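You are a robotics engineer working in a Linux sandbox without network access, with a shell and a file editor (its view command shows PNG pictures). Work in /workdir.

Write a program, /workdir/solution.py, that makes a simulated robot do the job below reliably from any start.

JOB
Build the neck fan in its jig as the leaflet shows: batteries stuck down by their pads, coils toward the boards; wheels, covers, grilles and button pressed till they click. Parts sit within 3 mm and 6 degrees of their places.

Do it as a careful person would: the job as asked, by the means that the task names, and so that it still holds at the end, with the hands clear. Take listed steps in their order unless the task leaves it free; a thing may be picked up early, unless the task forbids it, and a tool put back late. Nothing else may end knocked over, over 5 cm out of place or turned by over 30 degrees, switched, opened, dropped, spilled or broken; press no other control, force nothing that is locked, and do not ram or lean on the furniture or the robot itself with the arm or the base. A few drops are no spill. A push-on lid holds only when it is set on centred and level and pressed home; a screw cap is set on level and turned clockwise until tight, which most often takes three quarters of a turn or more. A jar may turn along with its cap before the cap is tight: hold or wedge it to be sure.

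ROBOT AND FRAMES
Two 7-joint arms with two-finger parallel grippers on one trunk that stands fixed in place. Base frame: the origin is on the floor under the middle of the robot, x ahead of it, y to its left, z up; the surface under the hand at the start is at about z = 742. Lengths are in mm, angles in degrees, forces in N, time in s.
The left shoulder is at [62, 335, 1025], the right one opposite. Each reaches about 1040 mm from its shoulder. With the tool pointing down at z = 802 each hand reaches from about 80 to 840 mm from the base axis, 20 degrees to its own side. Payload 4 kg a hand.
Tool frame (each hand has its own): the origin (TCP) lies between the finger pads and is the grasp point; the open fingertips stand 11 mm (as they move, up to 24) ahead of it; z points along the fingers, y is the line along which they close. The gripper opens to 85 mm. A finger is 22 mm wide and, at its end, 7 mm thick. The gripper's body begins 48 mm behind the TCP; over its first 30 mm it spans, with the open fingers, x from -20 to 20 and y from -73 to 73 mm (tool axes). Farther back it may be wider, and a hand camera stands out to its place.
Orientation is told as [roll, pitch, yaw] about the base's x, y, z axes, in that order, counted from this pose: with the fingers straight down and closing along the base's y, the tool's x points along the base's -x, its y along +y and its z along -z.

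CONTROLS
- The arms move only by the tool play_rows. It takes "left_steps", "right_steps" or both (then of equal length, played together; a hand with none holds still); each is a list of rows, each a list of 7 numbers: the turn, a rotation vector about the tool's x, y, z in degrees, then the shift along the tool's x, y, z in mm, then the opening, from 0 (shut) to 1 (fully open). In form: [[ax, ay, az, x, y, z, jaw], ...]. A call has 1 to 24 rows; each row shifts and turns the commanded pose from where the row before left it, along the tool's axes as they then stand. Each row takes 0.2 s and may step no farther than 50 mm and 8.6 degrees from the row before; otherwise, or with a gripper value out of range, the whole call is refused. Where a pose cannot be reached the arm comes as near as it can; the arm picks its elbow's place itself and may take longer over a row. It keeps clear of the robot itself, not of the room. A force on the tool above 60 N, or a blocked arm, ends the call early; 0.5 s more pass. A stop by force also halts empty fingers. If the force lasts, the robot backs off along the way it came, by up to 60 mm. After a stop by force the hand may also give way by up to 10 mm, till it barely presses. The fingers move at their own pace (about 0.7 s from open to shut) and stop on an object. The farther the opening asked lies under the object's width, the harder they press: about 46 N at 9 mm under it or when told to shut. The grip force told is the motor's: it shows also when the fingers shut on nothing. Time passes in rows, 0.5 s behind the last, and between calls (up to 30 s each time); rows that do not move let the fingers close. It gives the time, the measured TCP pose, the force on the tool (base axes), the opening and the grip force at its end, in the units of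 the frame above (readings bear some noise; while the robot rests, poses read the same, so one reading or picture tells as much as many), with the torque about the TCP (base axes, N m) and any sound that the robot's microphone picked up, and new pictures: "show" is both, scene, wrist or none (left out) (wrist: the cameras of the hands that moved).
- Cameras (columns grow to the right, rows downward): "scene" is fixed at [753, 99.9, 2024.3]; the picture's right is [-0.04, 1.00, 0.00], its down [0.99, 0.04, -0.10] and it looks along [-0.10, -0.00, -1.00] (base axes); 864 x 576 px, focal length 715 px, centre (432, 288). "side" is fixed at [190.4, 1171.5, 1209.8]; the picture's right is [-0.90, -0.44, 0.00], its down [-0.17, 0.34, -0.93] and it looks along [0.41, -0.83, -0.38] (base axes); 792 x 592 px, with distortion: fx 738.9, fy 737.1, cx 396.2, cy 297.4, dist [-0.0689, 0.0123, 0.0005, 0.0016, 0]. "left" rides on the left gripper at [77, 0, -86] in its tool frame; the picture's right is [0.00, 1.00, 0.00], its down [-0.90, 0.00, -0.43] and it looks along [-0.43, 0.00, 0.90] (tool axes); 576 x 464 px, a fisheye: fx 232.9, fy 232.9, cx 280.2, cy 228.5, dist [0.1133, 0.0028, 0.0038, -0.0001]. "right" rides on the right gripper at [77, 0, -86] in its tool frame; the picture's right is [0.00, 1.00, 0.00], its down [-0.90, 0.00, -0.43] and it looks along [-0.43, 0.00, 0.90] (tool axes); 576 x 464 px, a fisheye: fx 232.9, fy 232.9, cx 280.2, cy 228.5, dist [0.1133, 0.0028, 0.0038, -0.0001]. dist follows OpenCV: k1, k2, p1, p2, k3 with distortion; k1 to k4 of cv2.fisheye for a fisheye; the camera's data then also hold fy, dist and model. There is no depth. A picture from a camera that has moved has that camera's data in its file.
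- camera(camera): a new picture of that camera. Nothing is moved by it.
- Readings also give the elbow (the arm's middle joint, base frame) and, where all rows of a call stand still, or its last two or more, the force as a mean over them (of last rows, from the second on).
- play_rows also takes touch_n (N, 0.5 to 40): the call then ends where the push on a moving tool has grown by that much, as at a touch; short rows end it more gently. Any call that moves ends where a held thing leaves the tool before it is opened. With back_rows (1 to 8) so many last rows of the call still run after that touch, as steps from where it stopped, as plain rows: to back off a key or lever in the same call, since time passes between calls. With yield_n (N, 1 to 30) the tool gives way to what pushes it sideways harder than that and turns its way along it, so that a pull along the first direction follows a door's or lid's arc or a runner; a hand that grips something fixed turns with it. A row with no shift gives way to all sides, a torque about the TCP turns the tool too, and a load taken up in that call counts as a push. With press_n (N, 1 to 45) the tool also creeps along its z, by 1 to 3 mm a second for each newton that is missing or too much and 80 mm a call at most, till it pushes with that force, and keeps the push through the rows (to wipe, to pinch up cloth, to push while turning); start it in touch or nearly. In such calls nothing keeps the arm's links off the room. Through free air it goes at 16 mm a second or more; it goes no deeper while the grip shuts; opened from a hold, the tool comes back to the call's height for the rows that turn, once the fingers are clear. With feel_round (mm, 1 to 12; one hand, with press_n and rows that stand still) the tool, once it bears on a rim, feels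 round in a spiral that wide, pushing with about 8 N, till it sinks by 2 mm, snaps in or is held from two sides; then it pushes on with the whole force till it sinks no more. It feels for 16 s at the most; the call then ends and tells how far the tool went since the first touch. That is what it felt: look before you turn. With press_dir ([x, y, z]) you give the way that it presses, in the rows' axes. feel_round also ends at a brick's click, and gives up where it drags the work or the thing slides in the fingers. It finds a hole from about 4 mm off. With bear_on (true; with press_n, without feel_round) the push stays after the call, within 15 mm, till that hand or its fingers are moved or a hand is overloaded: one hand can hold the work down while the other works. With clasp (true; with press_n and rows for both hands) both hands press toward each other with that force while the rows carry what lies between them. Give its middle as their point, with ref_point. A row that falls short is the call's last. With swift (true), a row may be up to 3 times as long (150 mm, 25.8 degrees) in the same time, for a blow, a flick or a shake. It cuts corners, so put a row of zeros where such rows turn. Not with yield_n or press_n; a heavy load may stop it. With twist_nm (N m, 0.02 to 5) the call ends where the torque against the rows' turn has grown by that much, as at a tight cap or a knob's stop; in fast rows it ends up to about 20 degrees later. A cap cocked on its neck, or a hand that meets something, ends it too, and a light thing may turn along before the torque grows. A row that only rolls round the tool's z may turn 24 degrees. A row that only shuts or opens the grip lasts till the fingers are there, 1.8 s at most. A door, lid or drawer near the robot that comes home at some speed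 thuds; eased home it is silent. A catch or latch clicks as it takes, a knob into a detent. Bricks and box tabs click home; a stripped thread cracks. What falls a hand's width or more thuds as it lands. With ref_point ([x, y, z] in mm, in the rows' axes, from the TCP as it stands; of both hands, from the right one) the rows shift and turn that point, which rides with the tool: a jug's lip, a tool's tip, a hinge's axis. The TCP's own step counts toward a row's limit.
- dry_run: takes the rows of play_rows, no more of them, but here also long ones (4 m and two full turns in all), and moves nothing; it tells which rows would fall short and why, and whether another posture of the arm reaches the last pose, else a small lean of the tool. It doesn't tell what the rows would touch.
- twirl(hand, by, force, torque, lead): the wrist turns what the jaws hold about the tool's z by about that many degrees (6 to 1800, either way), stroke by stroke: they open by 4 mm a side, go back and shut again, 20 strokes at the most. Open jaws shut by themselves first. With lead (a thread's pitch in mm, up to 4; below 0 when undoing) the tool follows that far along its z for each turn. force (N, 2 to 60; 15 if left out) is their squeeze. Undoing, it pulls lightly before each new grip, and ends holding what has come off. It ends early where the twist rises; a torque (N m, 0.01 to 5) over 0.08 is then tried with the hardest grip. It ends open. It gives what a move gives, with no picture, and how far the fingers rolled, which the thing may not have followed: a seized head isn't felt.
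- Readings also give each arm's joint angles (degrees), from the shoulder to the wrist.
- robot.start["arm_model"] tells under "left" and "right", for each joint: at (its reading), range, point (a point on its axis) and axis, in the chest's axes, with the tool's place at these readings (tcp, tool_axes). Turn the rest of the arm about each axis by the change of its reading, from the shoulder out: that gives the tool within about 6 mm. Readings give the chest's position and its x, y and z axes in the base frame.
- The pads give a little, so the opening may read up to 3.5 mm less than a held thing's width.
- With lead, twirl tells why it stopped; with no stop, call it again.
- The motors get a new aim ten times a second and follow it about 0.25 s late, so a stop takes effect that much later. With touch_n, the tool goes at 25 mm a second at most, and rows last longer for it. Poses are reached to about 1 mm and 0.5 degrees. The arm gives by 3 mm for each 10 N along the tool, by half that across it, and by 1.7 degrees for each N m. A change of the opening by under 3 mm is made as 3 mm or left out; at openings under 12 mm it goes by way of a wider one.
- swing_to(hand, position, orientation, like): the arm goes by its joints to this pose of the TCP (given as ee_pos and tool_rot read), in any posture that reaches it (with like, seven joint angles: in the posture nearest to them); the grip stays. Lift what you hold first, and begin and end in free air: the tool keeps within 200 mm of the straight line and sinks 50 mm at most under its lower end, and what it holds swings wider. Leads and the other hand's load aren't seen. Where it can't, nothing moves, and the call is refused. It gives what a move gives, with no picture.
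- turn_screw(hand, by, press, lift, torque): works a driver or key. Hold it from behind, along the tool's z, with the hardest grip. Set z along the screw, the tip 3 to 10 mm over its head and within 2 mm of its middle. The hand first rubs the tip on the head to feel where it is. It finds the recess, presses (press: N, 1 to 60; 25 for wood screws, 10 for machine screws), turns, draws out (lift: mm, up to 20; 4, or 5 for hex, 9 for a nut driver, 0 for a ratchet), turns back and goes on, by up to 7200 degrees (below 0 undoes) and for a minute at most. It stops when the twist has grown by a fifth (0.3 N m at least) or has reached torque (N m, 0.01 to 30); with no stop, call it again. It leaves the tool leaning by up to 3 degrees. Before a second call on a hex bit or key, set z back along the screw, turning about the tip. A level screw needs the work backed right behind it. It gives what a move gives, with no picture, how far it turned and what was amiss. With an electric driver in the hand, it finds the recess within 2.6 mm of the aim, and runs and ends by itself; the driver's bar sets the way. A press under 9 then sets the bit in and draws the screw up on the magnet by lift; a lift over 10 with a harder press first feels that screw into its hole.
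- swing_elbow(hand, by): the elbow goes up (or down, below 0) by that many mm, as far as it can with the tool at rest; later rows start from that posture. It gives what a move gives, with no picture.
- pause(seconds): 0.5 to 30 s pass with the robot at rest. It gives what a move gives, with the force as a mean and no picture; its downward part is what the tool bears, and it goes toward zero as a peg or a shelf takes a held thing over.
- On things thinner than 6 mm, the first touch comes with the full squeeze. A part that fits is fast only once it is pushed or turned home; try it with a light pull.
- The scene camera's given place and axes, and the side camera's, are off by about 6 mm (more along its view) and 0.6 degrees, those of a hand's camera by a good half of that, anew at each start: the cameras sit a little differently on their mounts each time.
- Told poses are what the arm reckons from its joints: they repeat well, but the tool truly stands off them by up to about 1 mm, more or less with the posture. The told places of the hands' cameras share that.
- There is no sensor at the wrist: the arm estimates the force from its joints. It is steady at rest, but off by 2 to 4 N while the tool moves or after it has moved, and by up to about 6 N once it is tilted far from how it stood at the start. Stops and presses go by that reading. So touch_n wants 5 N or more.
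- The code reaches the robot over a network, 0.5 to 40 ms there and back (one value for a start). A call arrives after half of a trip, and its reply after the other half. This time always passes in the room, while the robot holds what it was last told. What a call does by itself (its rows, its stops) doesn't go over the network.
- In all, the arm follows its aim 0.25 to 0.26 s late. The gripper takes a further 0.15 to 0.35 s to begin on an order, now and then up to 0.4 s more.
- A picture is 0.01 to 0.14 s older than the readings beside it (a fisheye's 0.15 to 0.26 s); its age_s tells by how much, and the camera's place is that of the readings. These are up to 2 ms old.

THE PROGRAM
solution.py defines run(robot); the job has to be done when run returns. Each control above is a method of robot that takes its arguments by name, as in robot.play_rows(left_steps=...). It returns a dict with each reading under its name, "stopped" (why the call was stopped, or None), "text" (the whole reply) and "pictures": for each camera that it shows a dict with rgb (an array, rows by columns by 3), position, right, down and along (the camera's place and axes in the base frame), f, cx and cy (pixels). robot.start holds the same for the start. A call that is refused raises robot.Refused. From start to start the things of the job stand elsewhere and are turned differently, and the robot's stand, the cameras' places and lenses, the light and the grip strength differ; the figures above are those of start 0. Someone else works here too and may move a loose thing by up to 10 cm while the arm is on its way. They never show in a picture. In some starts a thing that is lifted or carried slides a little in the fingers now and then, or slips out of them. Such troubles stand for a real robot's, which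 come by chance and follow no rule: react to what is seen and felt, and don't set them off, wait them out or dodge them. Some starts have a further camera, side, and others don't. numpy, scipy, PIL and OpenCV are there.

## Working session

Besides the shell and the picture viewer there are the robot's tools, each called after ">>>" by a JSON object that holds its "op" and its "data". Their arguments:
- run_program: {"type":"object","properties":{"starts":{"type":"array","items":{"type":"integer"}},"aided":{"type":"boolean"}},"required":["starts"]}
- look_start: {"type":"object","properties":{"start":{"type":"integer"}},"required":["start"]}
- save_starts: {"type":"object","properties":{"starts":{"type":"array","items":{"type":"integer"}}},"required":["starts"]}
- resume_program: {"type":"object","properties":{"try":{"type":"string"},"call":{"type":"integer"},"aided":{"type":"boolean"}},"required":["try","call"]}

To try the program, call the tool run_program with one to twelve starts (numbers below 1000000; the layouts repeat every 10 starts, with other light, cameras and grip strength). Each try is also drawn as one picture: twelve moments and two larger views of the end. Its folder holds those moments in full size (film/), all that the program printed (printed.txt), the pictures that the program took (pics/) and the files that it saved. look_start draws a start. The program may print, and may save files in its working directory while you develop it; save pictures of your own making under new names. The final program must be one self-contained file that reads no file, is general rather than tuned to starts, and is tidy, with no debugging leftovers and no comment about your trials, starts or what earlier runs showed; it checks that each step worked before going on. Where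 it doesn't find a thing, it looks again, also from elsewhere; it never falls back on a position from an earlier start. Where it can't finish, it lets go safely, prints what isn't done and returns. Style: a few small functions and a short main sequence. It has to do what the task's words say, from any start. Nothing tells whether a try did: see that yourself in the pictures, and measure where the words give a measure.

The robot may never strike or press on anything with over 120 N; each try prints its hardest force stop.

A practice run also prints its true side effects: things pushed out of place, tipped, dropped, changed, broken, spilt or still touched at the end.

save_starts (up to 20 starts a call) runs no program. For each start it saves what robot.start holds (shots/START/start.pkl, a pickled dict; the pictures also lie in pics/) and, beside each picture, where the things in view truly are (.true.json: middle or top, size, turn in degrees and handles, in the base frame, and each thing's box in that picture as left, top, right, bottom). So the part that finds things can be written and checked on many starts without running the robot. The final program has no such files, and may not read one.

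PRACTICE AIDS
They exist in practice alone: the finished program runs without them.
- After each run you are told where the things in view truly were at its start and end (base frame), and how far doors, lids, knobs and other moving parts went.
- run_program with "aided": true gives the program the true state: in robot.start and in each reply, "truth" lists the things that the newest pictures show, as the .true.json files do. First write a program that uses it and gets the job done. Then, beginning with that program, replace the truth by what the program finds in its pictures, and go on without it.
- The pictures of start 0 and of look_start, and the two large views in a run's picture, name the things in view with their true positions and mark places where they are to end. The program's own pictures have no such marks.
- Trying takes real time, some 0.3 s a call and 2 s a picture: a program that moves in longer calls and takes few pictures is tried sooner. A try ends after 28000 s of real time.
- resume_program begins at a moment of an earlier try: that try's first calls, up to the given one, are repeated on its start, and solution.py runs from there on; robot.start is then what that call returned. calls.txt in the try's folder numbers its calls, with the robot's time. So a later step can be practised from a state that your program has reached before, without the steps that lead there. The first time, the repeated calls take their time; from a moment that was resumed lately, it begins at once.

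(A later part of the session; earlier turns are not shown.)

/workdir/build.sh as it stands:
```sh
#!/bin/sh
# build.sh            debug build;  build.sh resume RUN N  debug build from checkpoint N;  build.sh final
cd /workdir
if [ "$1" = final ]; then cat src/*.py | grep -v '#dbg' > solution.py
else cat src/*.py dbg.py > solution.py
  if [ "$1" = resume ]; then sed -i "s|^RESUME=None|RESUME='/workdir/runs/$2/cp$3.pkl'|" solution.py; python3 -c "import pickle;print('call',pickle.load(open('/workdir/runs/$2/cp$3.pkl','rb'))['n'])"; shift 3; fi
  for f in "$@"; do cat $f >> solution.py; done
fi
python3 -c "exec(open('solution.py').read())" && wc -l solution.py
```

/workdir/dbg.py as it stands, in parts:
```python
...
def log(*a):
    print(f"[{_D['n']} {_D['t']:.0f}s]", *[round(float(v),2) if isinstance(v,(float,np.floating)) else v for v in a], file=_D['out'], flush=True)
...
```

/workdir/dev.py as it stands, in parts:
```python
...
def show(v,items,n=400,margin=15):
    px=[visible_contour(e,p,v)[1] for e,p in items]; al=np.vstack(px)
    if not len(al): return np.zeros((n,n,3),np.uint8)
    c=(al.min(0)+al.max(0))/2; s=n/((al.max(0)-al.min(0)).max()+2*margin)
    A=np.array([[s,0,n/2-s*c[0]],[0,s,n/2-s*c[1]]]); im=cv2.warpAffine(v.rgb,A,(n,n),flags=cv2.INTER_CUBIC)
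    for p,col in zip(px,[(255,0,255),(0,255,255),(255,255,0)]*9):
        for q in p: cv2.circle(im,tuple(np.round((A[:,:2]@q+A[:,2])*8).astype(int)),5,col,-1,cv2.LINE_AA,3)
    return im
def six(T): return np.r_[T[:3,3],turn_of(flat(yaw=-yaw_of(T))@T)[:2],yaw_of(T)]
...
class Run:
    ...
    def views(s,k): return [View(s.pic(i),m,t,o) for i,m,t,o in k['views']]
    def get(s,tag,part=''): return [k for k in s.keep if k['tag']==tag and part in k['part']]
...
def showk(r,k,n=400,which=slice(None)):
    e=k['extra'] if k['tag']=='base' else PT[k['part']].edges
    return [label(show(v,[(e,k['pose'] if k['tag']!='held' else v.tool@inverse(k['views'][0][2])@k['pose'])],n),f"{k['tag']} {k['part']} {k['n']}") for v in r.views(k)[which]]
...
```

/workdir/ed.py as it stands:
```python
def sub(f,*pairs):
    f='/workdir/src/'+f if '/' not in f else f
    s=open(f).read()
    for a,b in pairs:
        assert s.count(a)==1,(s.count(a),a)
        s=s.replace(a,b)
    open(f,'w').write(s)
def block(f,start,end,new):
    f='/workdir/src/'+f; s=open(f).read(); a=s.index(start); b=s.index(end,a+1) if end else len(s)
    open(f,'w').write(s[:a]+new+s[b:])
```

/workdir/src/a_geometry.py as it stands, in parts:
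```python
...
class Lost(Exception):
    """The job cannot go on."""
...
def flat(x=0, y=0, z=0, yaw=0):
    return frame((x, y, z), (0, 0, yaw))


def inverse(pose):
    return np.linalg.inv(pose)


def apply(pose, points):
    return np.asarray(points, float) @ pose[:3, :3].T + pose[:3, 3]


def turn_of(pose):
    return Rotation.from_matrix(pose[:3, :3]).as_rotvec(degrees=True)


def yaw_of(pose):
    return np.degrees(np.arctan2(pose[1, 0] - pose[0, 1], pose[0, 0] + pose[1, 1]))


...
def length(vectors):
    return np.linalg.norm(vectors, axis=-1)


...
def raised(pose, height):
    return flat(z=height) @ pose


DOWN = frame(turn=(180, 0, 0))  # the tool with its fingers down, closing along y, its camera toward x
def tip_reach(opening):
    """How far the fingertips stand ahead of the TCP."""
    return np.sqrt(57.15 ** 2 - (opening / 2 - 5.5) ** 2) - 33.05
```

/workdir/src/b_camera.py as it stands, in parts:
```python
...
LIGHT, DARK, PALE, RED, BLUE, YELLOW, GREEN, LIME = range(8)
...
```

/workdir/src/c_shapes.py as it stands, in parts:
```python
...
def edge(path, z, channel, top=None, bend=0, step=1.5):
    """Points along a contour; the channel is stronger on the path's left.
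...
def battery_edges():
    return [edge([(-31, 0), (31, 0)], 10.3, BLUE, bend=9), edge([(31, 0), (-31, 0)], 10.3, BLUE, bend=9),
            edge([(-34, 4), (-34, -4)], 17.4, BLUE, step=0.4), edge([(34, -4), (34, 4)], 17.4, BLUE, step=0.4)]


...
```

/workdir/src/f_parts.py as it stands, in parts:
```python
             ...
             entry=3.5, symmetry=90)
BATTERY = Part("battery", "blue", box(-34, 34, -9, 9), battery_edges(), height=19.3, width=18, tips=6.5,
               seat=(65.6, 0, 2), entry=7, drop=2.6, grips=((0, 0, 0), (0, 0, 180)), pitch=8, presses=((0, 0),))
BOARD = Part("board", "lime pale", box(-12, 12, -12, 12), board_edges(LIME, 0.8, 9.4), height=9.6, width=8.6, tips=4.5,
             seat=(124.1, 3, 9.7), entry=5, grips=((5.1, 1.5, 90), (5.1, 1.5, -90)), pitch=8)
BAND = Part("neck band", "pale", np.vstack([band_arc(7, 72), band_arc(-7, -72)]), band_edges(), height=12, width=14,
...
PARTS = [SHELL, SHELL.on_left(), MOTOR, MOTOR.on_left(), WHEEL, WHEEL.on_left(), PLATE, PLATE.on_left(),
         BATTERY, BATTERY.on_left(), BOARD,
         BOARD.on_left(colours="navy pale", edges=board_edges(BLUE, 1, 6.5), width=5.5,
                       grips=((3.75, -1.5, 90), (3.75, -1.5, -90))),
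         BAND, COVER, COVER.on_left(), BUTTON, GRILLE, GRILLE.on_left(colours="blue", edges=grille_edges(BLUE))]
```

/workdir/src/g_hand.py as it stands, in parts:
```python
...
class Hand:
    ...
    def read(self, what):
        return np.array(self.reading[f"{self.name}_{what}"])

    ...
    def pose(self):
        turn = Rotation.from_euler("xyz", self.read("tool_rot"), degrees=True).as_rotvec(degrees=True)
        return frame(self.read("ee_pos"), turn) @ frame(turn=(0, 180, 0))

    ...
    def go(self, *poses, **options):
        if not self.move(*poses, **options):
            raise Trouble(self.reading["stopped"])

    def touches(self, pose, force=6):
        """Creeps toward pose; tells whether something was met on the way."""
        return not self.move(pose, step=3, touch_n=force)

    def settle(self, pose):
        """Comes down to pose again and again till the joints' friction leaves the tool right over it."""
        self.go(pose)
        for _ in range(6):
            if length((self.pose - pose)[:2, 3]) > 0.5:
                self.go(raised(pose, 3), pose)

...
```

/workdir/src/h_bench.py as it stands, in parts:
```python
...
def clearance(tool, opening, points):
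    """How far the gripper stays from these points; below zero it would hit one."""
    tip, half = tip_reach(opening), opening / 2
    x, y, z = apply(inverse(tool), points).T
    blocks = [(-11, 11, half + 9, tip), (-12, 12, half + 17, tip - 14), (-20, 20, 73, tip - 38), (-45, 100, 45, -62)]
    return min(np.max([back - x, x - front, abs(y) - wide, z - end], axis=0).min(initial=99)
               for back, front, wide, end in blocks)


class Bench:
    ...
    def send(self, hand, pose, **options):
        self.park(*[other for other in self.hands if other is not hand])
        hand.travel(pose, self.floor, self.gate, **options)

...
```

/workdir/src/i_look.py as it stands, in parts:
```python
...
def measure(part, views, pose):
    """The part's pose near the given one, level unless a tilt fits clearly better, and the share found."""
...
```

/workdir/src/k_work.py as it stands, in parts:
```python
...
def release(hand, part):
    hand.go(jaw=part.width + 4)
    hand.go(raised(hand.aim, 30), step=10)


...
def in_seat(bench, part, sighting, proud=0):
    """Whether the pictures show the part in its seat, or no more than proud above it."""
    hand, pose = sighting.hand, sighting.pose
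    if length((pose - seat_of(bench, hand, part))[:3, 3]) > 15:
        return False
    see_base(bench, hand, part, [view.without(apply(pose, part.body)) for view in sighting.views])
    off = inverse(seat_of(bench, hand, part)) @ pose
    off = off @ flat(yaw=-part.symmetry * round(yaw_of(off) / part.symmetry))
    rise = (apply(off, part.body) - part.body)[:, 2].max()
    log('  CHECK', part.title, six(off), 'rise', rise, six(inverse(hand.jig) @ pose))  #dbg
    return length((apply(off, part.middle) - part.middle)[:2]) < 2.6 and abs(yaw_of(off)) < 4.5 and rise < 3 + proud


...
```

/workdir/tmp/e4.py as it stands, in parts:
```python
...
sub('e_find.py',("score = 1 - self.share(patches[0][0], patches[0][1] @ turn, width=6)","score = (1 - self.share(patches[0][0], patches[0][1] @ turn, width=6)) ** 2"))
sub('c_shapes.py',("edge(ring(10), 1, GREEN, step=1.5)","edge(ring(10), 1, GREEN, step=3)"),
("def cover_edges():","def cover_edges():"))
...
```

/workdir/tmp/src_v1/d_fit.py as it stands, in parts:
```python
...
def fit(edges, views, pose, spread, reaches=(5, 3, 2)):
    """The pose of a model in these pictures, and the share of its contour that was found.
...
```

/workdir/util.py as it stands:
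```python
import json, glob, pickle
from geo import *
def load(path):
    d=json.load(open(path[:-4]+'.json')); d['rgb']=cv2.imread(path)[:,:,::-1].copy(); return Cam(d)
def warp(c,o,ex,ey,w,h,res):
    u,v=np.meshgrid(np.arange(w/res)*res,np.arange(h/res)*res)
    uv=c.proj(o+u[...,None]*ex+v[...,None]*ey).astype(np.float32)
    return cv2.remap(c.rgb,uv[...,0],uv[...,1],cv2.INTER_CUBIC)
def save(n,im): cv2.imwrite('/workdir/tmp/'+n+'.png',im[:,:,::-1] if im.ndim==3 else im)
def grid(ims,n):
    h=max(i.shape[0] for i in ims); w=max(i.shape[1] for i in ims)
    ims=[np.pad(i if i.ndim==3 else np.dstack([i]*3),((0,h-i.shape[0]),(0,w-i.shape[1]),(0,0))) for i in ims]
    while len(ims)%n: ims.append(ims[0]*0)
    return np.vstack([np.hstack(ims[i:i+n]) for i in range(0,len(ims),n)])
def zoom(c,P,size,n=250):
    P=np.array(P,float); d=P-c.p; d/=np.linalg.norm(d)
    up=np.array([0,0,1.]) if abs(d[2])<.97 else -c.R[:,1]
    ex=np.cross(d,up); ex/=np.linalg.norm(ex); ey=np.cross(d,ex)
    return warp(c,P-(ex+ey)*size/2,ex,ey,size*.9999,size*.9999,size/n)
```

View /workdir/tmp/a.png

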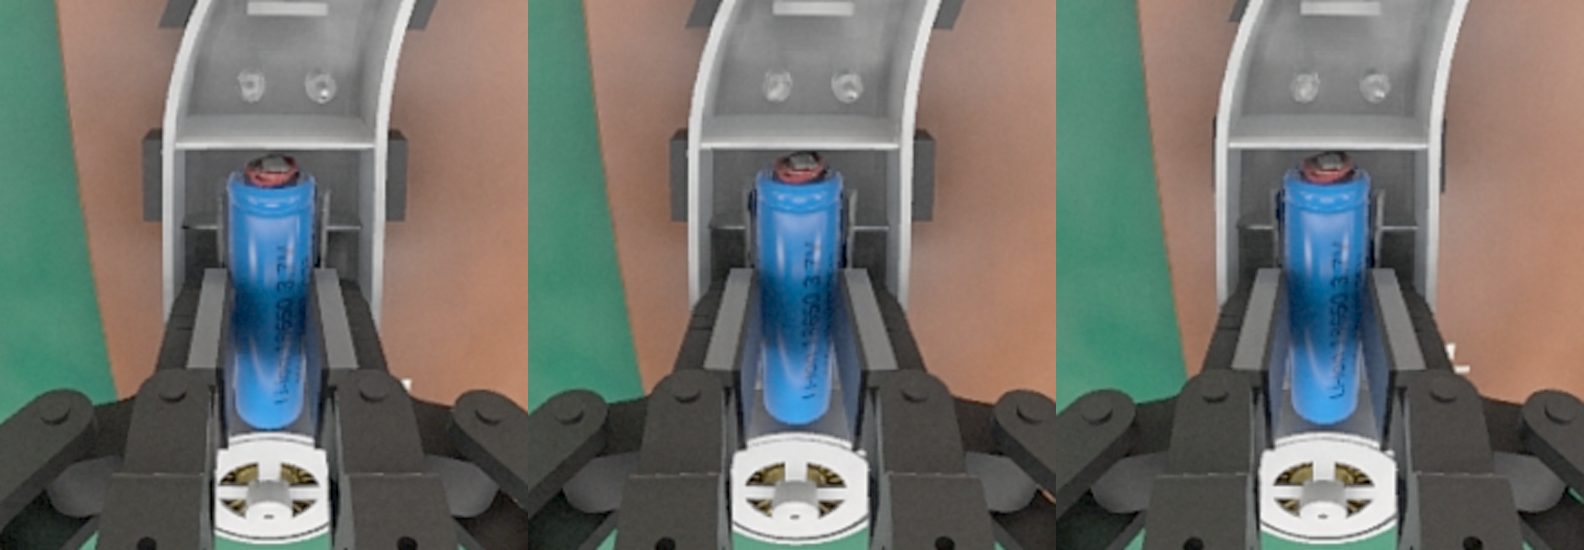

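```bash
cd /workdir && cat runs/013_start10/out.txt | cut -c1-160; tail -32 runs/013_start10/solution.py
```

```text
[478 0s] PART right shell
[478 0s] PART left shell
[478 0s] PART right motor
[478 0s] PART left motor
[478 0s] PART right wheel
[478 0s] PART left wheel
[478 0s] PART right window plate
[478 0s] PART left window plate
[478 0s] PART right battery
[480 810s]    spots right battery [(0.87, 710.0, -380.0, 745.0), (0.86, 872.0, -164.0, 745.0), (0.17, 726.0, -400.0, 745.0), (0.16, 892.0, -180.0, 745.0)]
[489 831s]   seen right battery right [ 708.01 -379.18    0.87   -0.      0.    130.42] 1.0
[489 831s]    coil 42.46 0.67
[489 831s]   grasp right turn 0 cost 13.36 13.36 [ -4.37 650.18 776.93   5.68   5.64 134.79]
[493 839s]   last look [-0.08 -0.63  0.12 -0.    0.   -0.  ] 0.99
[497 845s]   grip 18.0 42.7 [-0.13  0.32  0.53  0.11  0.   -0.08] [0.9 0.  0.6]
[502 854s]   held [-0.64  0.43 -0.01  0.    0.03  0.15 -0.   -0.03] 1.0 | [-0.78  0.07 -0.21] 1.0
[502 854s]   base [-0.05  0.08  0.01  0.   -0.    0.01] 1.0
[507 860s]   lower [0 0] False [0.94 0.8  3.19] [-1.2 -0.6  9.6]
[509 862s]   lower [0.8 0. ] True [1.74 0.9  3.19] [0.8 0.7 0.5]
[511 865s]   lower [0.4  0.69] True [0.14 0.2  3.49] [ 1.4 -0.4  2.5]
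[513 867s]   lower [-0.4   0.69] True [-0.56  0.7   3.29] [-0.1 -0.3  0.8]
[515 870s]   lower [-0.8  0. ] True [-0.66  0.4   3.09] [ 1.3 -0.4  3.1]
[517 872s]   lower [-0.4  -0.69] True [-0.76 -0.6   3.19] [-0.7  0.5  1.1]
[519 874s]   lower [ 0.4  -0.69] True [ 0.74 -0.5   3.19] [ 1.1 -1.4  2.4]
[521 877s]   lower [1.39 0.8 ] True [1.94 0.8  3.19] [-0.9  0.   2.3]
[523 879s]   lower [0.  1.6] True [-0.16  0.8   3.59] [0.6 0.2 1.6]
[525 882s]   lower [-1.39  0.8 ] True [-0.96  0.6   3.49] [ 0.3 -0.4  2. ]
[527 884s]   lower [-1.39 -0.8 ] True [-1.06 -0.4   3.19] [-0.5 -0.9  2.5]
[529 887s]   lower [-0.  -1.6] True [ 0.04 -1.3   3.19] [-1.4  0.8  2.3]
[531 889s]   lower [ 1.39 -0.8 ] True [ 0.84 -0.1   3.09] [0.7 1.1 2.1]
[533 892s]   lower [-0.8  0. ] True [-0.06 -0.2   3.09] [-2.1 -0.4  2.3]
[547 918s]   seen right battery left [658.88  55.35  15.26   0.     0.     7.07] 1.0
[547 918s]    coil 36.17 5.28
[547 918s]   base [ 0.79 -0.65  0.31  0.   -0.    0.1 ] 0.98
[547 918s]   CHECK right battery [-2.31 -0.01  0.84  0.    0.    0.81] rise 0.84 [-19.37 -75.59   3.46   0.    -0.     0.81]
[547 918s]   grasp left turn 0 cost 2.04 37.52 [-24.64 658.86 790.02  -0.     0.    31.71]
[550 923s]   last look [ 0.28 -0.01  0.09  0.    0.   -0.27] 0.94
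[552 927s]   grip 28.4 0.0 [-0.29  0.24 -6.49  0.1  -0.1  -0.1 ] [-1.8 -0.9  2.1]
[553 928s]   TROUBLE the fingers did not get hold of it
[562 940s]   seen right battery left [658.72  55.46  14.99   0.     0.     7.11] 1.0
[562 940s]    coil 36.0 4.64
[562 940s]   base [-0.14 -0.04 -0.07  0.    0.    0.14] 0.97
[562 940s]   CHECK right battery [-2.31 -0.    0.64  0.    0.    0.7 ] rise 0.64 [-19.52 -75.46   3.19   0.    -0.     0.85]
[562 940s]   grasp left turn 0 cost 8.64 44.09 [ -24.63  658.67  789.75   -0.      0.   -148.26]
[565 945s]   last look [ 0.2  -0.3   0.06  0.   -0.   -0.31] 0.99
[567 949s]   grip 28.1 0.4 [ 0.07 -0.08 -6.68  0.1   0.    0.1 ] [-2.1 -0.3  2.4]
[568 949s]   TROUBLE the fingers did not get hold of it
[578 966s]   seen right battery left [659.01  55.37  14.96   0.     0.     7.1 ] 1.0
[578 966s]    coil 35.62 5.21
[578 966s]   base [ 0.24 -0.13  0.01 -0.    0.    0.01] 1.0
[578 966s]   CHECK right battery [-2.27  0.01  0.59  0.   -0.    0.69] rise 0.59 [-19.24 -75.58   3.16   0.    -0.     0.84]
[580 972s] END real 127 cpu 7 pics 17
def keep(tag, part, views, pose, extra=None):
    _D['keep'].append(dict(tag=tag, part=part.title, n=_D['n'], pose=pose, extra=extra, views=[([i for i,p in enumerate(_D['pics']) if p['rgb'] is v.rgb][0], inverse(v.told)@v.pose, v.tool, v.opening) for v in views]))
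def checkpoint(b):
    _pk.dump(dict(n=_D['n'], b={k:v for k,v in vars(b).items() if k not in('robot','hands','built')}, built={p.title:v for p,v in b.built.items()},
        hands=[{k:v for k,v in vars(h).items() if k!='robot'} for h in b.hands]), open(f"cp{len(b.built)}.pkl",'wb'))
class _Spy:
    def __init__(s, r): s._r=r; s.start={k:v for k,v in r.start.items() if k!='pictures'}; s.Refused=r.Refused
    def __getattr__(s, k):
        def f(**kw):
            _D['n']+=1
            r=getattr(s._r,k)(**kw); _D['t']=r.get('t',_D['t'])
            for c,p in (r.get('pictures') or {}).items(): p['truth']=r.get('truth'); p['n']=_D['n']; p['cam']=c; _D['pics'].append(p)
            snd=[l for l in r['text'].splitlines() if any(w in l.lower() for w in('sound','click','thud','crack','hear'))]
            if snd: log('  SOUND', snd, [(k,r[k]) for k in r if 'sound' in k or 'hear' in k])
            if r.get('stopped') and 'as much as was asked' not in r['stopped']: log('  STOP', r['stopped'])
            return r
        return f
_run=run
QUICK=True
RESUME='/workdir/runs/012_start10/cp8.pkl'
def run(robot):
    _D['out']=open('out.txt','w'); t0=_tm.time()
    if RESUME:
        C=_pk.load(open(RESUME,'rb')); _D['n']=C['n']; g=globals(); bi=build_in
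        def sv(b):
            vars(b).update(C['b']); b.built={p:C['built'][p.title] for p in PARTS if p.title in C['built']}
            for h,d in zip(b.hands,C['hands']): vars(h).update(d)
        g['survey']=sv; g['clear_batteries']=lambda b:None; g['build_in']=lambda b,p: None if p in b.built else bi(b,p)
    try: _run(_Spy(robot))
    finally:
        log('END real', round(_tm.time()-t0), 'cpu', round(_tm.process_time()), 'pics', len(_D['pics']))
        _pk.dump(dict(keep=_D['keep'], pics=[{k:v for k,v in p.items() if k!='rgb'} for p in _D['pics']]), open('keep.pkl','wb'))
```

```bash
cd /workdir && cat > tmp/x2.py <<'EOF'
_bi=build_in
def build_in(bench,part):
    hand=bench.hands[0]; S=hand.jig@bench.built[PARTS[1]]
    def probe(x,y,heading,w,low=0):
        tool=S@flat(x,y,0,heading)@DOWN@flat(z=-tip_reach(w))
        if length((hand.aim-tool)[:2,3])>40 or length(turn_of(inverse(tool)@hand.aim))>10: bench.send(hand,raised(tool,27),jaw=w+8)
        hand.go(raised(tool,26),jaw=w+8); hand.go(jaw=w); hand.settle(raised(tool,23))
        met=hand.touches(raised(tool,low-4),6)
        log('probe',x,y,heading,w,float(hand.read('opening')),met,apply(inverse(S)@hand.pose,(0,0,tip_reach(w))),hand.read('ft_force'))
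        hand.go(jaw=max(w-6,0)); hand.go(raised(tool,26))
    probe(65.6,0,0,0)
    for x in (65.6,50):
        for w in (14,18,20,22,24,26,28): probe(x,0,0,w)
    for x in (127.85,129.2):
      for w in (0,5.5,9,12.6): probe(x,-4.5,-90,w)
    for w in (12,16,20): probe(128,-3,0,w)
    raise Lost('x')
EOF
./build.sh resume 012_start10 8 tmp/x2.py
```

```text
call 478
1221 solution.py
```

>>> {"op": "resume_program", "data": {"try": "012_start10", "call": 478}}

```text
start 10: the program ran to its end; ended at 1010 s after 178 calls; force stops 0; side effects: none; picture: runs/016_start10/film.png
truly, at the start (base frame, mm): left bare shell middle [642.0, 320.0, 756.0], turned -84.0 degrees; blower motor middle [472.0, 174.0, 751.0], turned 168.0 degrees; window plate middle [697.0, 605.0, 749.0], turned -142.0 degrees; padded battery middle [870.0, -160.0, 754.0], turned 140.0 degrees; charging board middle [853.0, 471.0, 749.0], turned -64.0 degrees; right bare shell middle [710.0, -54.0, 756.0], turned -84.0 degrees; blower motor middle [744.0, -303.0, 751.0], turned 34.0 degrees; window plate middle [596.0, -311.0, 749.0], turned 4.0 degrees; padded battery middle [707.0, -377.0, 754.0], turned 131.0 degrees; control board middle [735.0, -243.0, 749.0], turned -55.0 degrees; neck band middle [575.0, 408.0, 751.0], turned -163.0 degrees; blower wheel middle [594.0, 691.0, 751.0], turned -60.0 degrees; left shell cover middle [352.0, 285.0, 752.0], turned -170.0 degrees; blue intake grille middle [712.0, 412.0, 749.0], turned -76.0 degrees; blower wheel middle [958.0, -305.0, 751.0], turned 148.0 degrees; right shell cover middle [699.0, -154.0, 754.0], turned -89.0 degrees
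truly, at the end (base frame, mm): left bare shell middle [650.0, 199.0, 768.0], turned -84.0 degrees; window plate middle [581.0, 198.0, 781.0], turned -174.0 degrees; padded battery middle [870.0, -160.0, 754.0], turned 140.0 degrees; charging board middle [853.0, 471.0, 749.0], turned -64.0 degrees; right bare shell middle [664.0, 62.0, 768.0], turned -84.0 degrees; window plate middle [595.0, 49.0, 781.0], turned 6.0 degrees; padded battery middle [707.0, -377.0, 754.0], turned 131.0 degrees; control board middle [735.0, -243.0, 749.0], turned -55.0 degrees; neck band middle [575.0, 408.0, 751.0], turned -163.0 degrees; blower wheel middle [581.0, 198.0, 769.0], turned -103.0 degrees; left shell cover middle [352.0, 285.0, 752.0], turned -170.0 degrees; blue intake grille middle [712.0, 412.0, 749.0], turned -76.0 degrees; blower wheel middle [595.0, 50.0, 769.0], turned -138.0 degrees; right shell cover middle [699.0, -154.0, 754.0], turned -89.0 degrees; red intake grille middle [497.0, -150.0, 749.0], turned 117.0 degrees; button cap middle [513.0, -24.0, 750.0], turned -143.0 degrees
Stopped: x.
Not done: right battery, left battery, right board, left board, neck band, right cover, left cover, right button, right grille, left grille
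```

```bash
cd /workdir && cat runs/016_start10/out.txt | cut -c1-160
```

```text
[478 0s] PART right battery
[486 818s] probe 65.6 0 0 0 0.0 True [65.76  0.02  2.53] [-2.1 -0.7  1. ]
[492 824s] probe 65.6 0 0 14 14.0 True [66.08  0.   10.19] [-1.6 -1.5  1. ]
[499 832s] probe 65.6 0 0 18 18.0 True [66.15 -0.54 10.28] [-1.5  0.3  1. ]
[505 840s] probe 65.6 0 0 20 19.2 True [66.18 -0.13 11.55] [-2.  -0.2  0.7]
[511 846s] probe 65.6 0 0 22 21.2 True [66.31 -0.39 14.03] [-2.2 -1.3  0.1]
[517 852s] probe 65.6 0 0 24 24.4 True [66.18 -0.13 15.14] [-3.2  0.9  1.4]
[523 859s] probe 65.6 0 0 26 26.4 True [66.71 -0.39 15.36] [-3.6 -1.2  1.9]
[529 865s] probe 65.6 0 0 28 28.4 True [66.44 -0.02 15.5 ] [-2.4 -1.   1.5]
[535 871s] probe 50 0 0 14 14.4 True [49.73  0.31 10.09] [-1.7 -1.3  0.8]
[541 878s] probe 50 0 0 18 18.0 True [50.7  -0.16 10.28] [-2.3 -0.9  0.7]
[547 885s] probe 50 0 0 20 20.0 True [50.01  0.01 10.05] [-2.1 -0.5  1.6]
[553 891s] probe 50 0 0 22 21.2 True [50.49 -0.4  11.14] [-2.  -0.4  0.3]
[559 898s] probe 50 0 0 24 24.4 True [49.86 -0.72 14.94] [-2.3 -0.8  1.2]
[571 910s] probe 50 0 0 26 26.0 True [50.55 -0.29 15.27] [-3.2 -1.9  1. ]
[579 919s] probe 50 0 0 28 28.1 True [49.84 -0.32 15.31] [-2.7 -0.1  1.1]
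[586 929s] probe 127.85 -4.5 -90 0 0.0 True [128.39  -4.23   8.32] [-1.9  0.2  2.2]
[592 936s] probe 127.85 -4.5 -90 5.5 6.0 True [128.59  -4.52   9.13] [-2.  -0.2  1.6]
[598 943s] probe 127.85 -4.5 -90 9 9.6 True [128.74  -4.43   9.07] [-0.4 -0.6  0.8]
[604 950s] probe 127.85 -4.5 -90 12.6 12.8 True [129.35  -4.99   8.96] [-0.4 -1.2 -0.4]
[614 960s] probe 129.2 -4.5 -90 0 0.0 True [130.31  -4.69   9.02] [-2.7 -0.3  1.2]
[620 966s] probe 129.2 -4.5 -90 5.5 6.0 True [129.71  -4.02   9.03] [-2.1 -0.9  2.1]
[626 973s] probe 129.2 -4.5 -90 9 10.0 True [129.82  -4.14   8.87] [-2.2 -0.6  2.4]
[633 980s] probe 129.2 -4.5 -90 12.6 12.8 True [130.5   -4.75   9.06] [-0.8 -2.3  0.4]
[640 990s] probe 128 -3 0 12 12.4 True [129.17  -2.77  20.66] [-3.2 -1.3  1.4]
[646 996s] probe 128 -3 0 16 15.6 True [128.88  -3.42  20.91] [-0.7 -1.2  0.2]
[652 1002s] probe 128 -3 0 20 19.6 True [128.57  -3.44  21.14] [-2.2 -1.3  0.9]
[656 1010s] END real 141 cpu 1 pics 0
```

```bash
cd /workdir && python3 - <<'EOF'
from ed import *
sub('c_shapes.py',("""(31, 0)], 10.3, BLUE, bend=9), edge([(31, 0), (-31, 0)], 10.3""","""(31, 0)], 11.1, BLUE, bend=9), edge([(31, 0), (-31, 0)], 11.1"""),
 ("(-34, -4)], 17.4","(-34, -4)], 18.2"),("(34, 4)], 17.4","(34, 4)], 18.2"))
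sub('f_parts.py',("""height=19.3, width=18, tips=6.5,
               seat=(65.6, 0, 2), entry=7, drop=2.6, grips=((0, 0, 0), (0, 0, 180)), pitch=8,""","""height=19, width=18, tips=7,
               seat=(65.6, 0, 2.2), entry=8, drop=3.6, grips=((-17, 0, 0), (-17, 0, 180)), pitch=8,"""),
 ("seat=(124.1, 3, 9.7)","seat=(124.1, 3, 8.8)"))
sub('k_work.py',("hand.go(jaw=part.width + 4)","hand.go(jaw=part.width + 3.3)"))
sub('h_bench.py',("""    blocks = [(-11, 11, half + 9, tip), (-12, 12, half + 17, tip - 14), (-20, 20, 73, tip - 38), (-45, 100, 45, -62)]""",
"""    blocks = [(-11, 11, half + 8, tip), (-11, 11, half + 13, tip - 7), (-12, 12, half + 17, tip - 14),
              (-20, 20, 73, tip - 38), (-45, 100, 45, -62)]"""))
EOF
./build.sh resume 012_start10 8
```

```text
call 478
1205 solution.py
```

>>> {"op": "resume_program", "data": {"try": "012_start10", "call": 478, "aided": true}}

```text
start 10: the program ran to its end; ended at 938 s after 73 calls; force stops 0; side effects: none; picture: runs/017_start10/film.png
truly, at the start (base frame, mm): left bare shell middle [642.0, 320.0, 756.0], turned -84.0 degrees; blower motor middle [472.0, 174.0, 751.0], turned 168.0 degrees; window plate middle [697.0, 605.0, 749.0], turned -142.0 degrees; padded battery middle [870.0, -160.0, 754.0], turned 140.0 degrees; charging board middle [853.0, 471.0, 749.0], turned -64.0 degrees; right bare shell middle [710.0, -54.0, 756.0], turned -84.0 degrees; blower motor middle [744.0, -303.0, 751.0], turned 34.0 degrees; window plate middle [596.0, -311.0, 749.0], turned 4.0 degrees; padded battery middle [707.0, -377.0, 754.0], turned 131.0 degrees; control board middle [735.0, -243.0, 749.0], turned -55.0 degrees; neck band middle [575.0, 408.0, 751.0], turned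 -163.0 degrees; blower wheel middle [594.0, 691.0, 751.0], turned -60.0 degrees; left shell cover middle [352.0, 285.0, 752.0], turned -170.0 degrees; blue intake grille middle [712.0, 412.0, 749.0], turned -76.0 degrees; blower wheel middle [958.0, -305.0, 751.0], turned 148.0 degrees; right shell cover middle [699.0, -154.0, 754.0], turned -89.0 degrees
truly, at the end (base frame, mm): left bare shell middle [649.0, 201.0, 768.0], turned -84.0 degrees; window plate middle [579.0, 199.0, 781.0], turned -175.0 degrees; padded battery middle [870.0, -160.0, 754.0], turned 140.0 degrees; charging board middle [853.0, 471.0, 749.0], turned -64.0 degrees; right bare shell middle [665.0, 62.0, 768.0], turned -84.0 degrees; window plate middle [596.0, 49.0, 781.0], turned 6.0 degrees; padded battery middle [661.0, 56.0, 768.0], turned 7.0 degrees; control board middle [735.0, -243.0, 749.0], turned -55.0 degrees; neck band middle [575.0, 408.0, 751.0], turned -163.0 degrees; blower wheel middle [579.0, 200.0, 769.0], turned -104.0 degrees; left shell cover middle [352.0, 285.0, 752.0], turned -170.0 degrees; blue intake grille middle [712.0, 412.0, 749.0], turned -76.0 degrees; blower wheel middle [596.0, 49.0, 769.0], turned -139.0 degrees; right shell cover middle [699.0, -154.0, 754.0], turned -89.0 degrees; red intake grille middle [497.0, -150.0, 749.0], turned 117.0 degrees; button cap middle [513.0, -24.0, 750.0], turned -143.0 degrees
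right battery: the fingers did not get hold of it
right battery: the fingers did not get hold of it
Stopped: the right battery could not be built in.
Not done: right battery, left battery, right board, left board, neck band, right cover, left cover, right button, right grille, left grille
```

```bash
cd /workdir && cat runs/017_start10/out.txt | grep -v "coil\|spots" | cut -c1-150
```

```text
[478 0s] PART right battery
[489 831s]   seen right battery right [ 708.05 -379.31    0.35   -0.      0.    130.49] 1.0
[489 831s]   grasp right turn 0 cost 5.31 5.31 [ -5.39 662.02 776.6   -0.    -0.   135.88]
[493 839s]   last look [ 0.24 -0.52  0.13  0.    0.   -0.05] 0.99
[497 845s]   grip 18.0 43.2 [ 0.61  0.11  0.93 -0.1   0.1  -0.06] [0.9 1.7 3.5]
[502 854s]   held [ 1.66  0.34 -0.05  0.   -0.6   0.14 -0.04  0.17] 0.85 | [ 0.54  0.54 -3.91] 1.0
[502 854s]   base [ 0.15  0.33 -0.    0.   -0.   -0.01] 1.0
[518 884s]   seen right battery left [657.85  56.39  14.04  -0.     0.     6.59] 1.0
[518 884s]   base [ 0.16  0.36  0.18  0.    0.   -0.01] 0.99
[518 884s]   CHECK right battery [-2.79  0.02 -0.43  0.   -0.    0.45] rise -0.43 [-20.28 -74.44   2.24   0.    -0.     0.33]
[518 884s]   grasp left turn 0 cost 1.68 59.7 [-25.38 643.   790.3   -0.     0.    31.97]
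[521 889s]   last look [-0.02  0.    0.14  0.    0.    0.  ] 0.94
[523 892s]   grip 26.4 0.4 [ 0.76  0.03 -5.96  0.1  -0.1   0.09] [-3.5 -0.8  0.8]
[524 893s]   TROUBLE the fingers did not get hold of it
[533 906s]   seen right battery left [658.17  56.34  14.32   0.     0.     6.64] 1.0
[533 906s]   base [ 0.32 -0.15  0.18  0.   -0.    0.04] 0.99
[533 906s]   CHECK right battery [-2.8   0.03 -0.34  0.   -0.    0.46] rise -0.34 [-19.97 -74.53   2.51   0.    -0.     0.38]
[533 906s]   grasp left turn 0 cost 8.25 66.49 [ -25.37  643.32  790.57   -0.      0.   -147.99]
[536 910s]   last look [ 0.3  -0.43 -0.04  0.    0.    0.02] 1.0
[538 914s]   grip 26.0 0.0 [-0.1  -0.59 -5.97  0.   -0.2  -0.14] [-2.7  0.6  0.5]
[539 915s]   TROUBLE the fingers did not get hold of it
[549 931s]   seen right battery left [659.01  55.81  13.55  -0.     0.     6.65] 1.0
[549 931s]   base [ 0.67 -0.56 -0.26 -0.    0.01 -0.01] 0.98
[549 931s]   CHECK right battery [-2.69 -0.   -0.84  0.   -0.01  0.48] rise -0.83 [-19.19 -75.14   1.75   0.    -0.     0.38]
[551 938s] END real 79 cpu 6 pics 17
```

```bash
cd /workdir && python3 - <<'EOF'
from dev import *
r=Run('017_start10')
for i,p in enumerate(r.pics[:10]):
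    print(i,p['n'],p['cam'],[(t['centre'],t['yaw'],t['foot_top_z'],t.get('size'),t.get('tilt')) for t in p['truth'] or [] if 'battery' in t['name'] and t['centre'][0]<800])
k=r.get('held','right battery')[0]
print([six(v[2]@DOWN) for v in k['views']]); print(six(k['views'][1][2]@k['extra']))
print([t for t in r.pics[5]['truth'] if 'battery' in t['name']][:1])
ims=showk(r,k,500)
k=r.get('seen','right battery')[1]
ims+=showk(r,k,500)[2:]
save('a',grid(ims,3))
EOF
```

```text
0 480 scene [([707.0, -377.0, 754.0], 131.0, [745.0, 764.0], [71.0, 18.0, 19.0], 0)]
1 483 right [([707.0, -377.0, 754.0], 131.0, [745.0, 764.0], [71.0, 18.0, 19.0], 0)]
2 486 right [([707.0, -377.0, 754.0], 131.0, [745.0, 764.0], [71.0, 18.0, 19.0], 0)]
3 489 right [([707.0, -377.0, 754.0], 131.0, [745.0, 764.0], [71.0, 18.0, 19.0], 0)]
4 493 right [([707.0, -377.0, 754.0], 131.0, [745.0, 764.0], [71.0, 18.0, 19.0], 0)]
5 502 right [([662.0, 56.0, 802.0], 6.0, [790.0, 814.0], [71.0, 18.0, 19.0], 4)]
6 512 left [([660.0, 56.0, 768.0], 7.0, [759.0, 778.0], [71.0, 18.0, 19.0], 0)]
7 515 left [([660.0, 56.0, 768.0], 7.0, [759.0, 778.0], [71.0, 18.0, 19.0], 0)]
8 518 left [([660.0, 56.0, 768.0], 7.0, [759.0, 778.0], [71.0, 18.0, 19.0], 0)]
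9 521 left [([660.0, 56.0, 768.0], 7.0, [759.0, 778.0], [71.0, 18.0, 19.0], 0)]
[array([643.8,  53.3, 825.8,   0.1,  -0.1,   6. ])]Traceback (most recent call last):
  File "<stdin>", line 6, in <module>
IndexError: list index out of range
```

View /workdir/tmp/a.png

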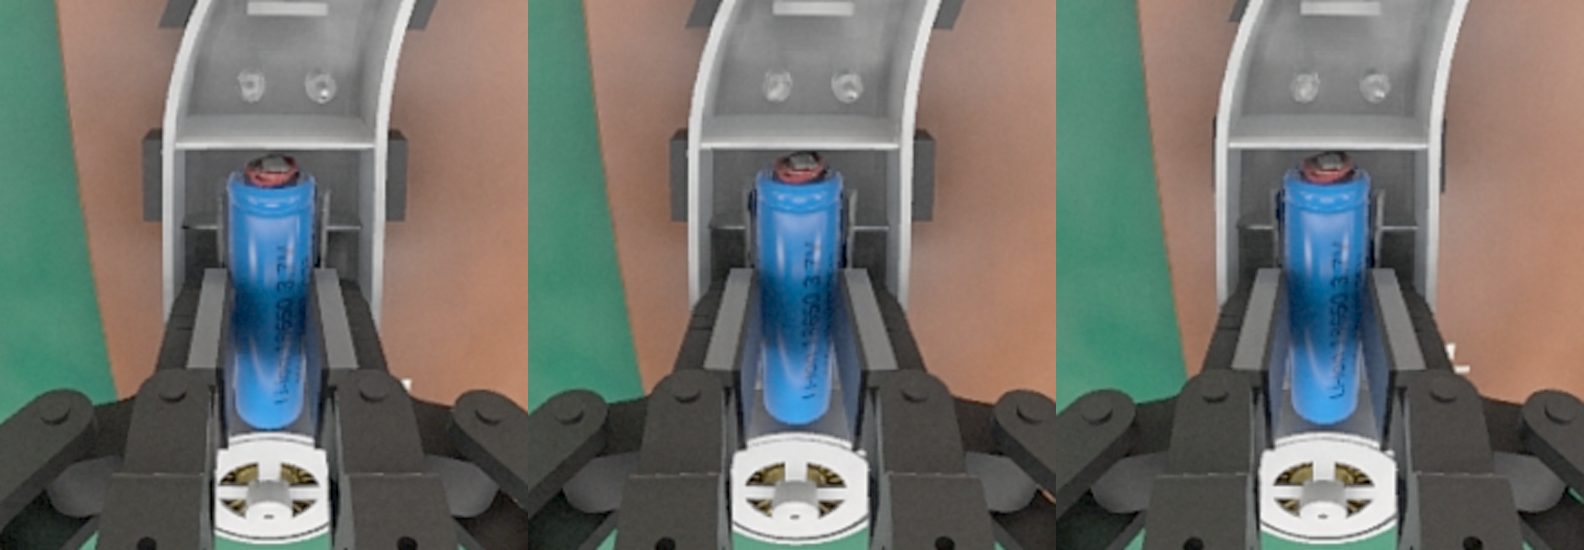

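```bash
cd /workdir && python3 - <<'EOF'
from dev import *
r=Run('014_start10')
ims=[]
for k in r.get('seen','battery')[:5]: 
    V=r.views(k); P,s=measure(BATTERY,V,k['pose']); print(six(P),s,[six(inverse(P)@fit(BATTERY.edges,[v],P,(3,3,.01,.01,.01,.01))[0])[0].round(2) for v in V],[apply(inverse(P),v.pose[:3,3]).round() for v in V])
    if len(ims)<6 and k['n'] in(489,579): ims+=[show(v,[(BATTERY.edges,P)],400,6) for v in V]
save('a',grid(ims,3))
EOF
```

```text
[ 708.07 -379.28  745.73   -0.      0.    130.46] 1.0 [np.float64(-0.08), np.float64(0.02), np.float64(0.08)] [array([-11., -16., 195.]), array([ 57., -35., 195.]), array([-38.,  53., 195.])]
[659.53  55.64 759.55   0.     0.     5.47] 1.0 [np.float64(-0.01), np.float64(-0.1), np.float64(0.1)] [array([ 12.,  -5., 173.]), array([ 14.,  61., 172.]), array([-44., -42., 172.])]
[659.6   55.86 759.4    0.     0.     5.57] 1.0 [np.float64(-0.02), np.float64(-0.12), np.float64(0.14)] [array([ 12.,  -5., 171.]), array([ 14.,  62., 171.]), array([-44., -43., 171.])]
[ 870.58 -161.28  745.28   -0.      0.    140.1 ] 1.0 [np.float64(-0.14), np.float64(0.03), np.float64(0.1)] [array([  3.,   4., 207.]), array([ 74.,  -9., 201.]), array([-30.,  68., 202.])]
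[488.41  67.64 745.88  -0.     0.   -76.91] 0.994535519125683 [np.float64(0.04), np.float64(-0.21), np.float64(0.34)] [array([-13.,  14., 195.]), array([-49., -47., 195.]), array([ 60.,  21., 194.])]
```

View /workdir/tmp/a.png

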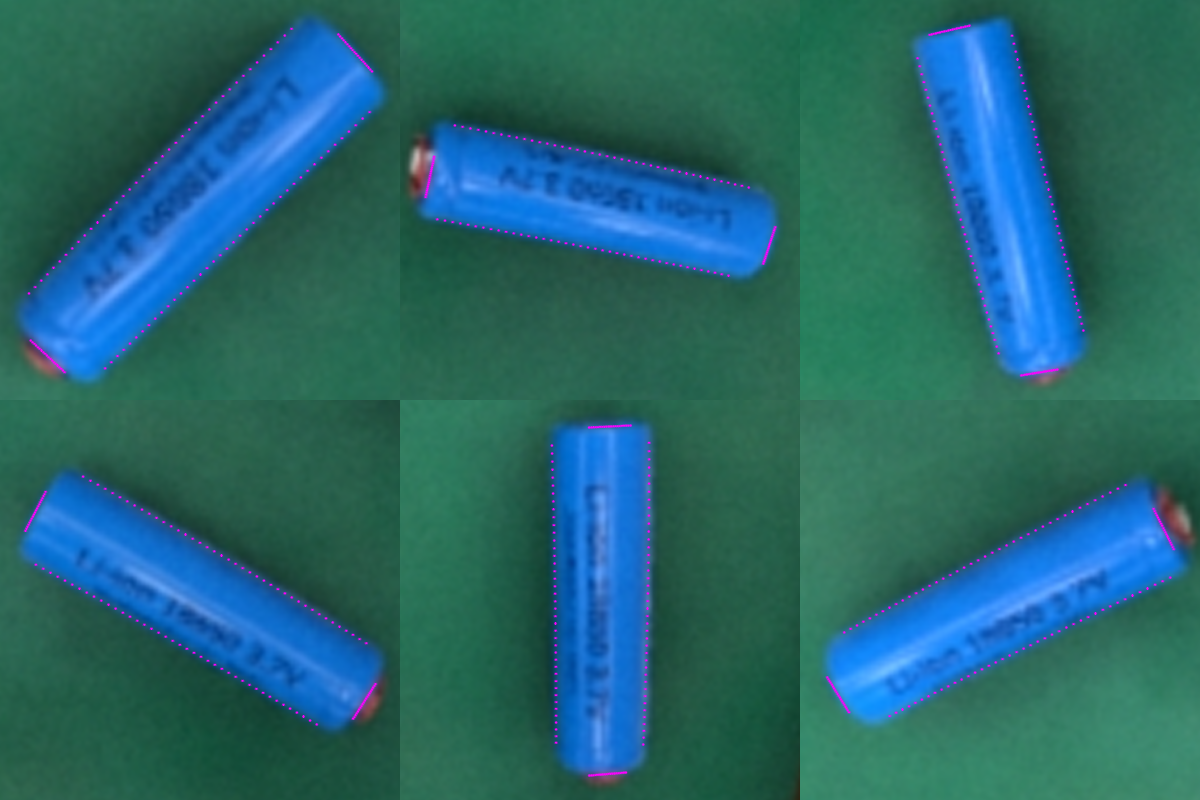

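```bash
cd /workdir && python3 - <<'EOF'
from ed import *
sub('f_parts.py',("""seat=(65.6, 0, 2.2), entry=8, drop=3.6, grips=((-17, 0, 0), (-17, 0, 180))""","""seat=(66, 0, 2.2), entry=8, drop=6.3, grips=((0, 0, 0), (0, 0, 180))"""))
sub('k_work.py',("< 2.6 and abs(yaw_of(off)) < 4.5","< 2.9 and abs(yaw_of(off)) < 5.5"))
EOF
./build.sh resume 012_start10 8
```

```text
call 478
1205 solution.py
```

>>> {"op": "resume_program", "data": {"try": "012_start10", "call": 478, "aided": true}}

```text
start 10: the program ran to its end; ended at 1314 s after 283 calls; force stops 0; side effects: none; picture: runs/018_start10/film.png
truly, at the start (base frame, mm): left bare shell middle [642.0, 320.0, 756.0], turned -84.0 degrees; blower motor middle [472.0, 174.0, 751.0], turned 168.0 degrees; window plate middle [697.0, 605.0, 749.0], turned -142.0 degrees; padded battery middle [870.0, -160.0, 754.0], turned 140.0 degrees; charging board middle [853.0, 471.0, 749.0], turned -64.0 degrees; right bare shell middle [710.0, -54.0, 756.0], turned -84.0 degrees; blower motor middle [744.0, -303.0, 751.0], turned 34.0 degrees; window plate middle [596.0, -311.0, 749.0], turned 4.0 degrees; padded battery middle [707.0, -377.0, 754.0], turned 131.0 degrees; control board middle [735.0, -243.0, 749.0], turned -55.0 degrees; neck band middle [575.0, 408.0, 751.0], turned -163.0 degrees; blower wheel middle [594.0, 691.0, 751.0], turned -60.0 degrees; left shell cover middle [352.0, 285.0, 752.0], turned -170.0 degrees; blue intake grille middle [712.0, 412.0, 749.0], turned -76.0 degrees; blower wheel middle [958.0, -305.0, 751.0], turned 148.0 degrees; right shell cover middle [699.0, -154.0, 754.0], turned -89.0 degrees
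truly, at the end (base frame, mm): left bare shell middle [649.0, 201.0, 768.0], turned -84.0 degrees; window plate middle [579.0, 199.0, 781.0], turned -175.0 degrees; padded battery middle [646.0, 206.0, 768.0], turned 5.0 degrees; charging board middle [853.0, 471.0, 749.0], turned -64.0 degrees; right bare shell middle [664.0, 63.0, 768.0], turned -84.0 degrees; window plate middle [596.0, 50.0, 781.0], turned 6.0 degrees; padded battery middle [661.0, 57.0, 768.0], turned 6.0 degrees; control board middle [718.0, 65.0, 771.0], turned -84.0 degrees; neck band middle [575.0, 408.0, 751.0], turned -163.0 degrees; blower wheel middle [579.0, 200.0, 769.0], turned -104.0 degrees; left shell cover middle [352.0, 285.0, 752.0], turned -170.0 degrees; blue intake grille middle [712.0, 412.0, 749.0], turned -76.0 degrees; blower wheel middle [596.0, 51.0, 769.0], turned -139.0 degrees; right shell cover middle [699.0, -154.0, 754.0], turned -89.0 degrees; red intake grille middle [497.0, -150.0, 749.0], turned 117.0 degrees; button cap middle [513.0, -24.0, 750.0], turned -143.0 degrees
right board: it slid in the fingers
Stopped: the left board lies out of reach.
Not done: left board, neck band, right cover, left cover, right button, right grille, left grille
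```

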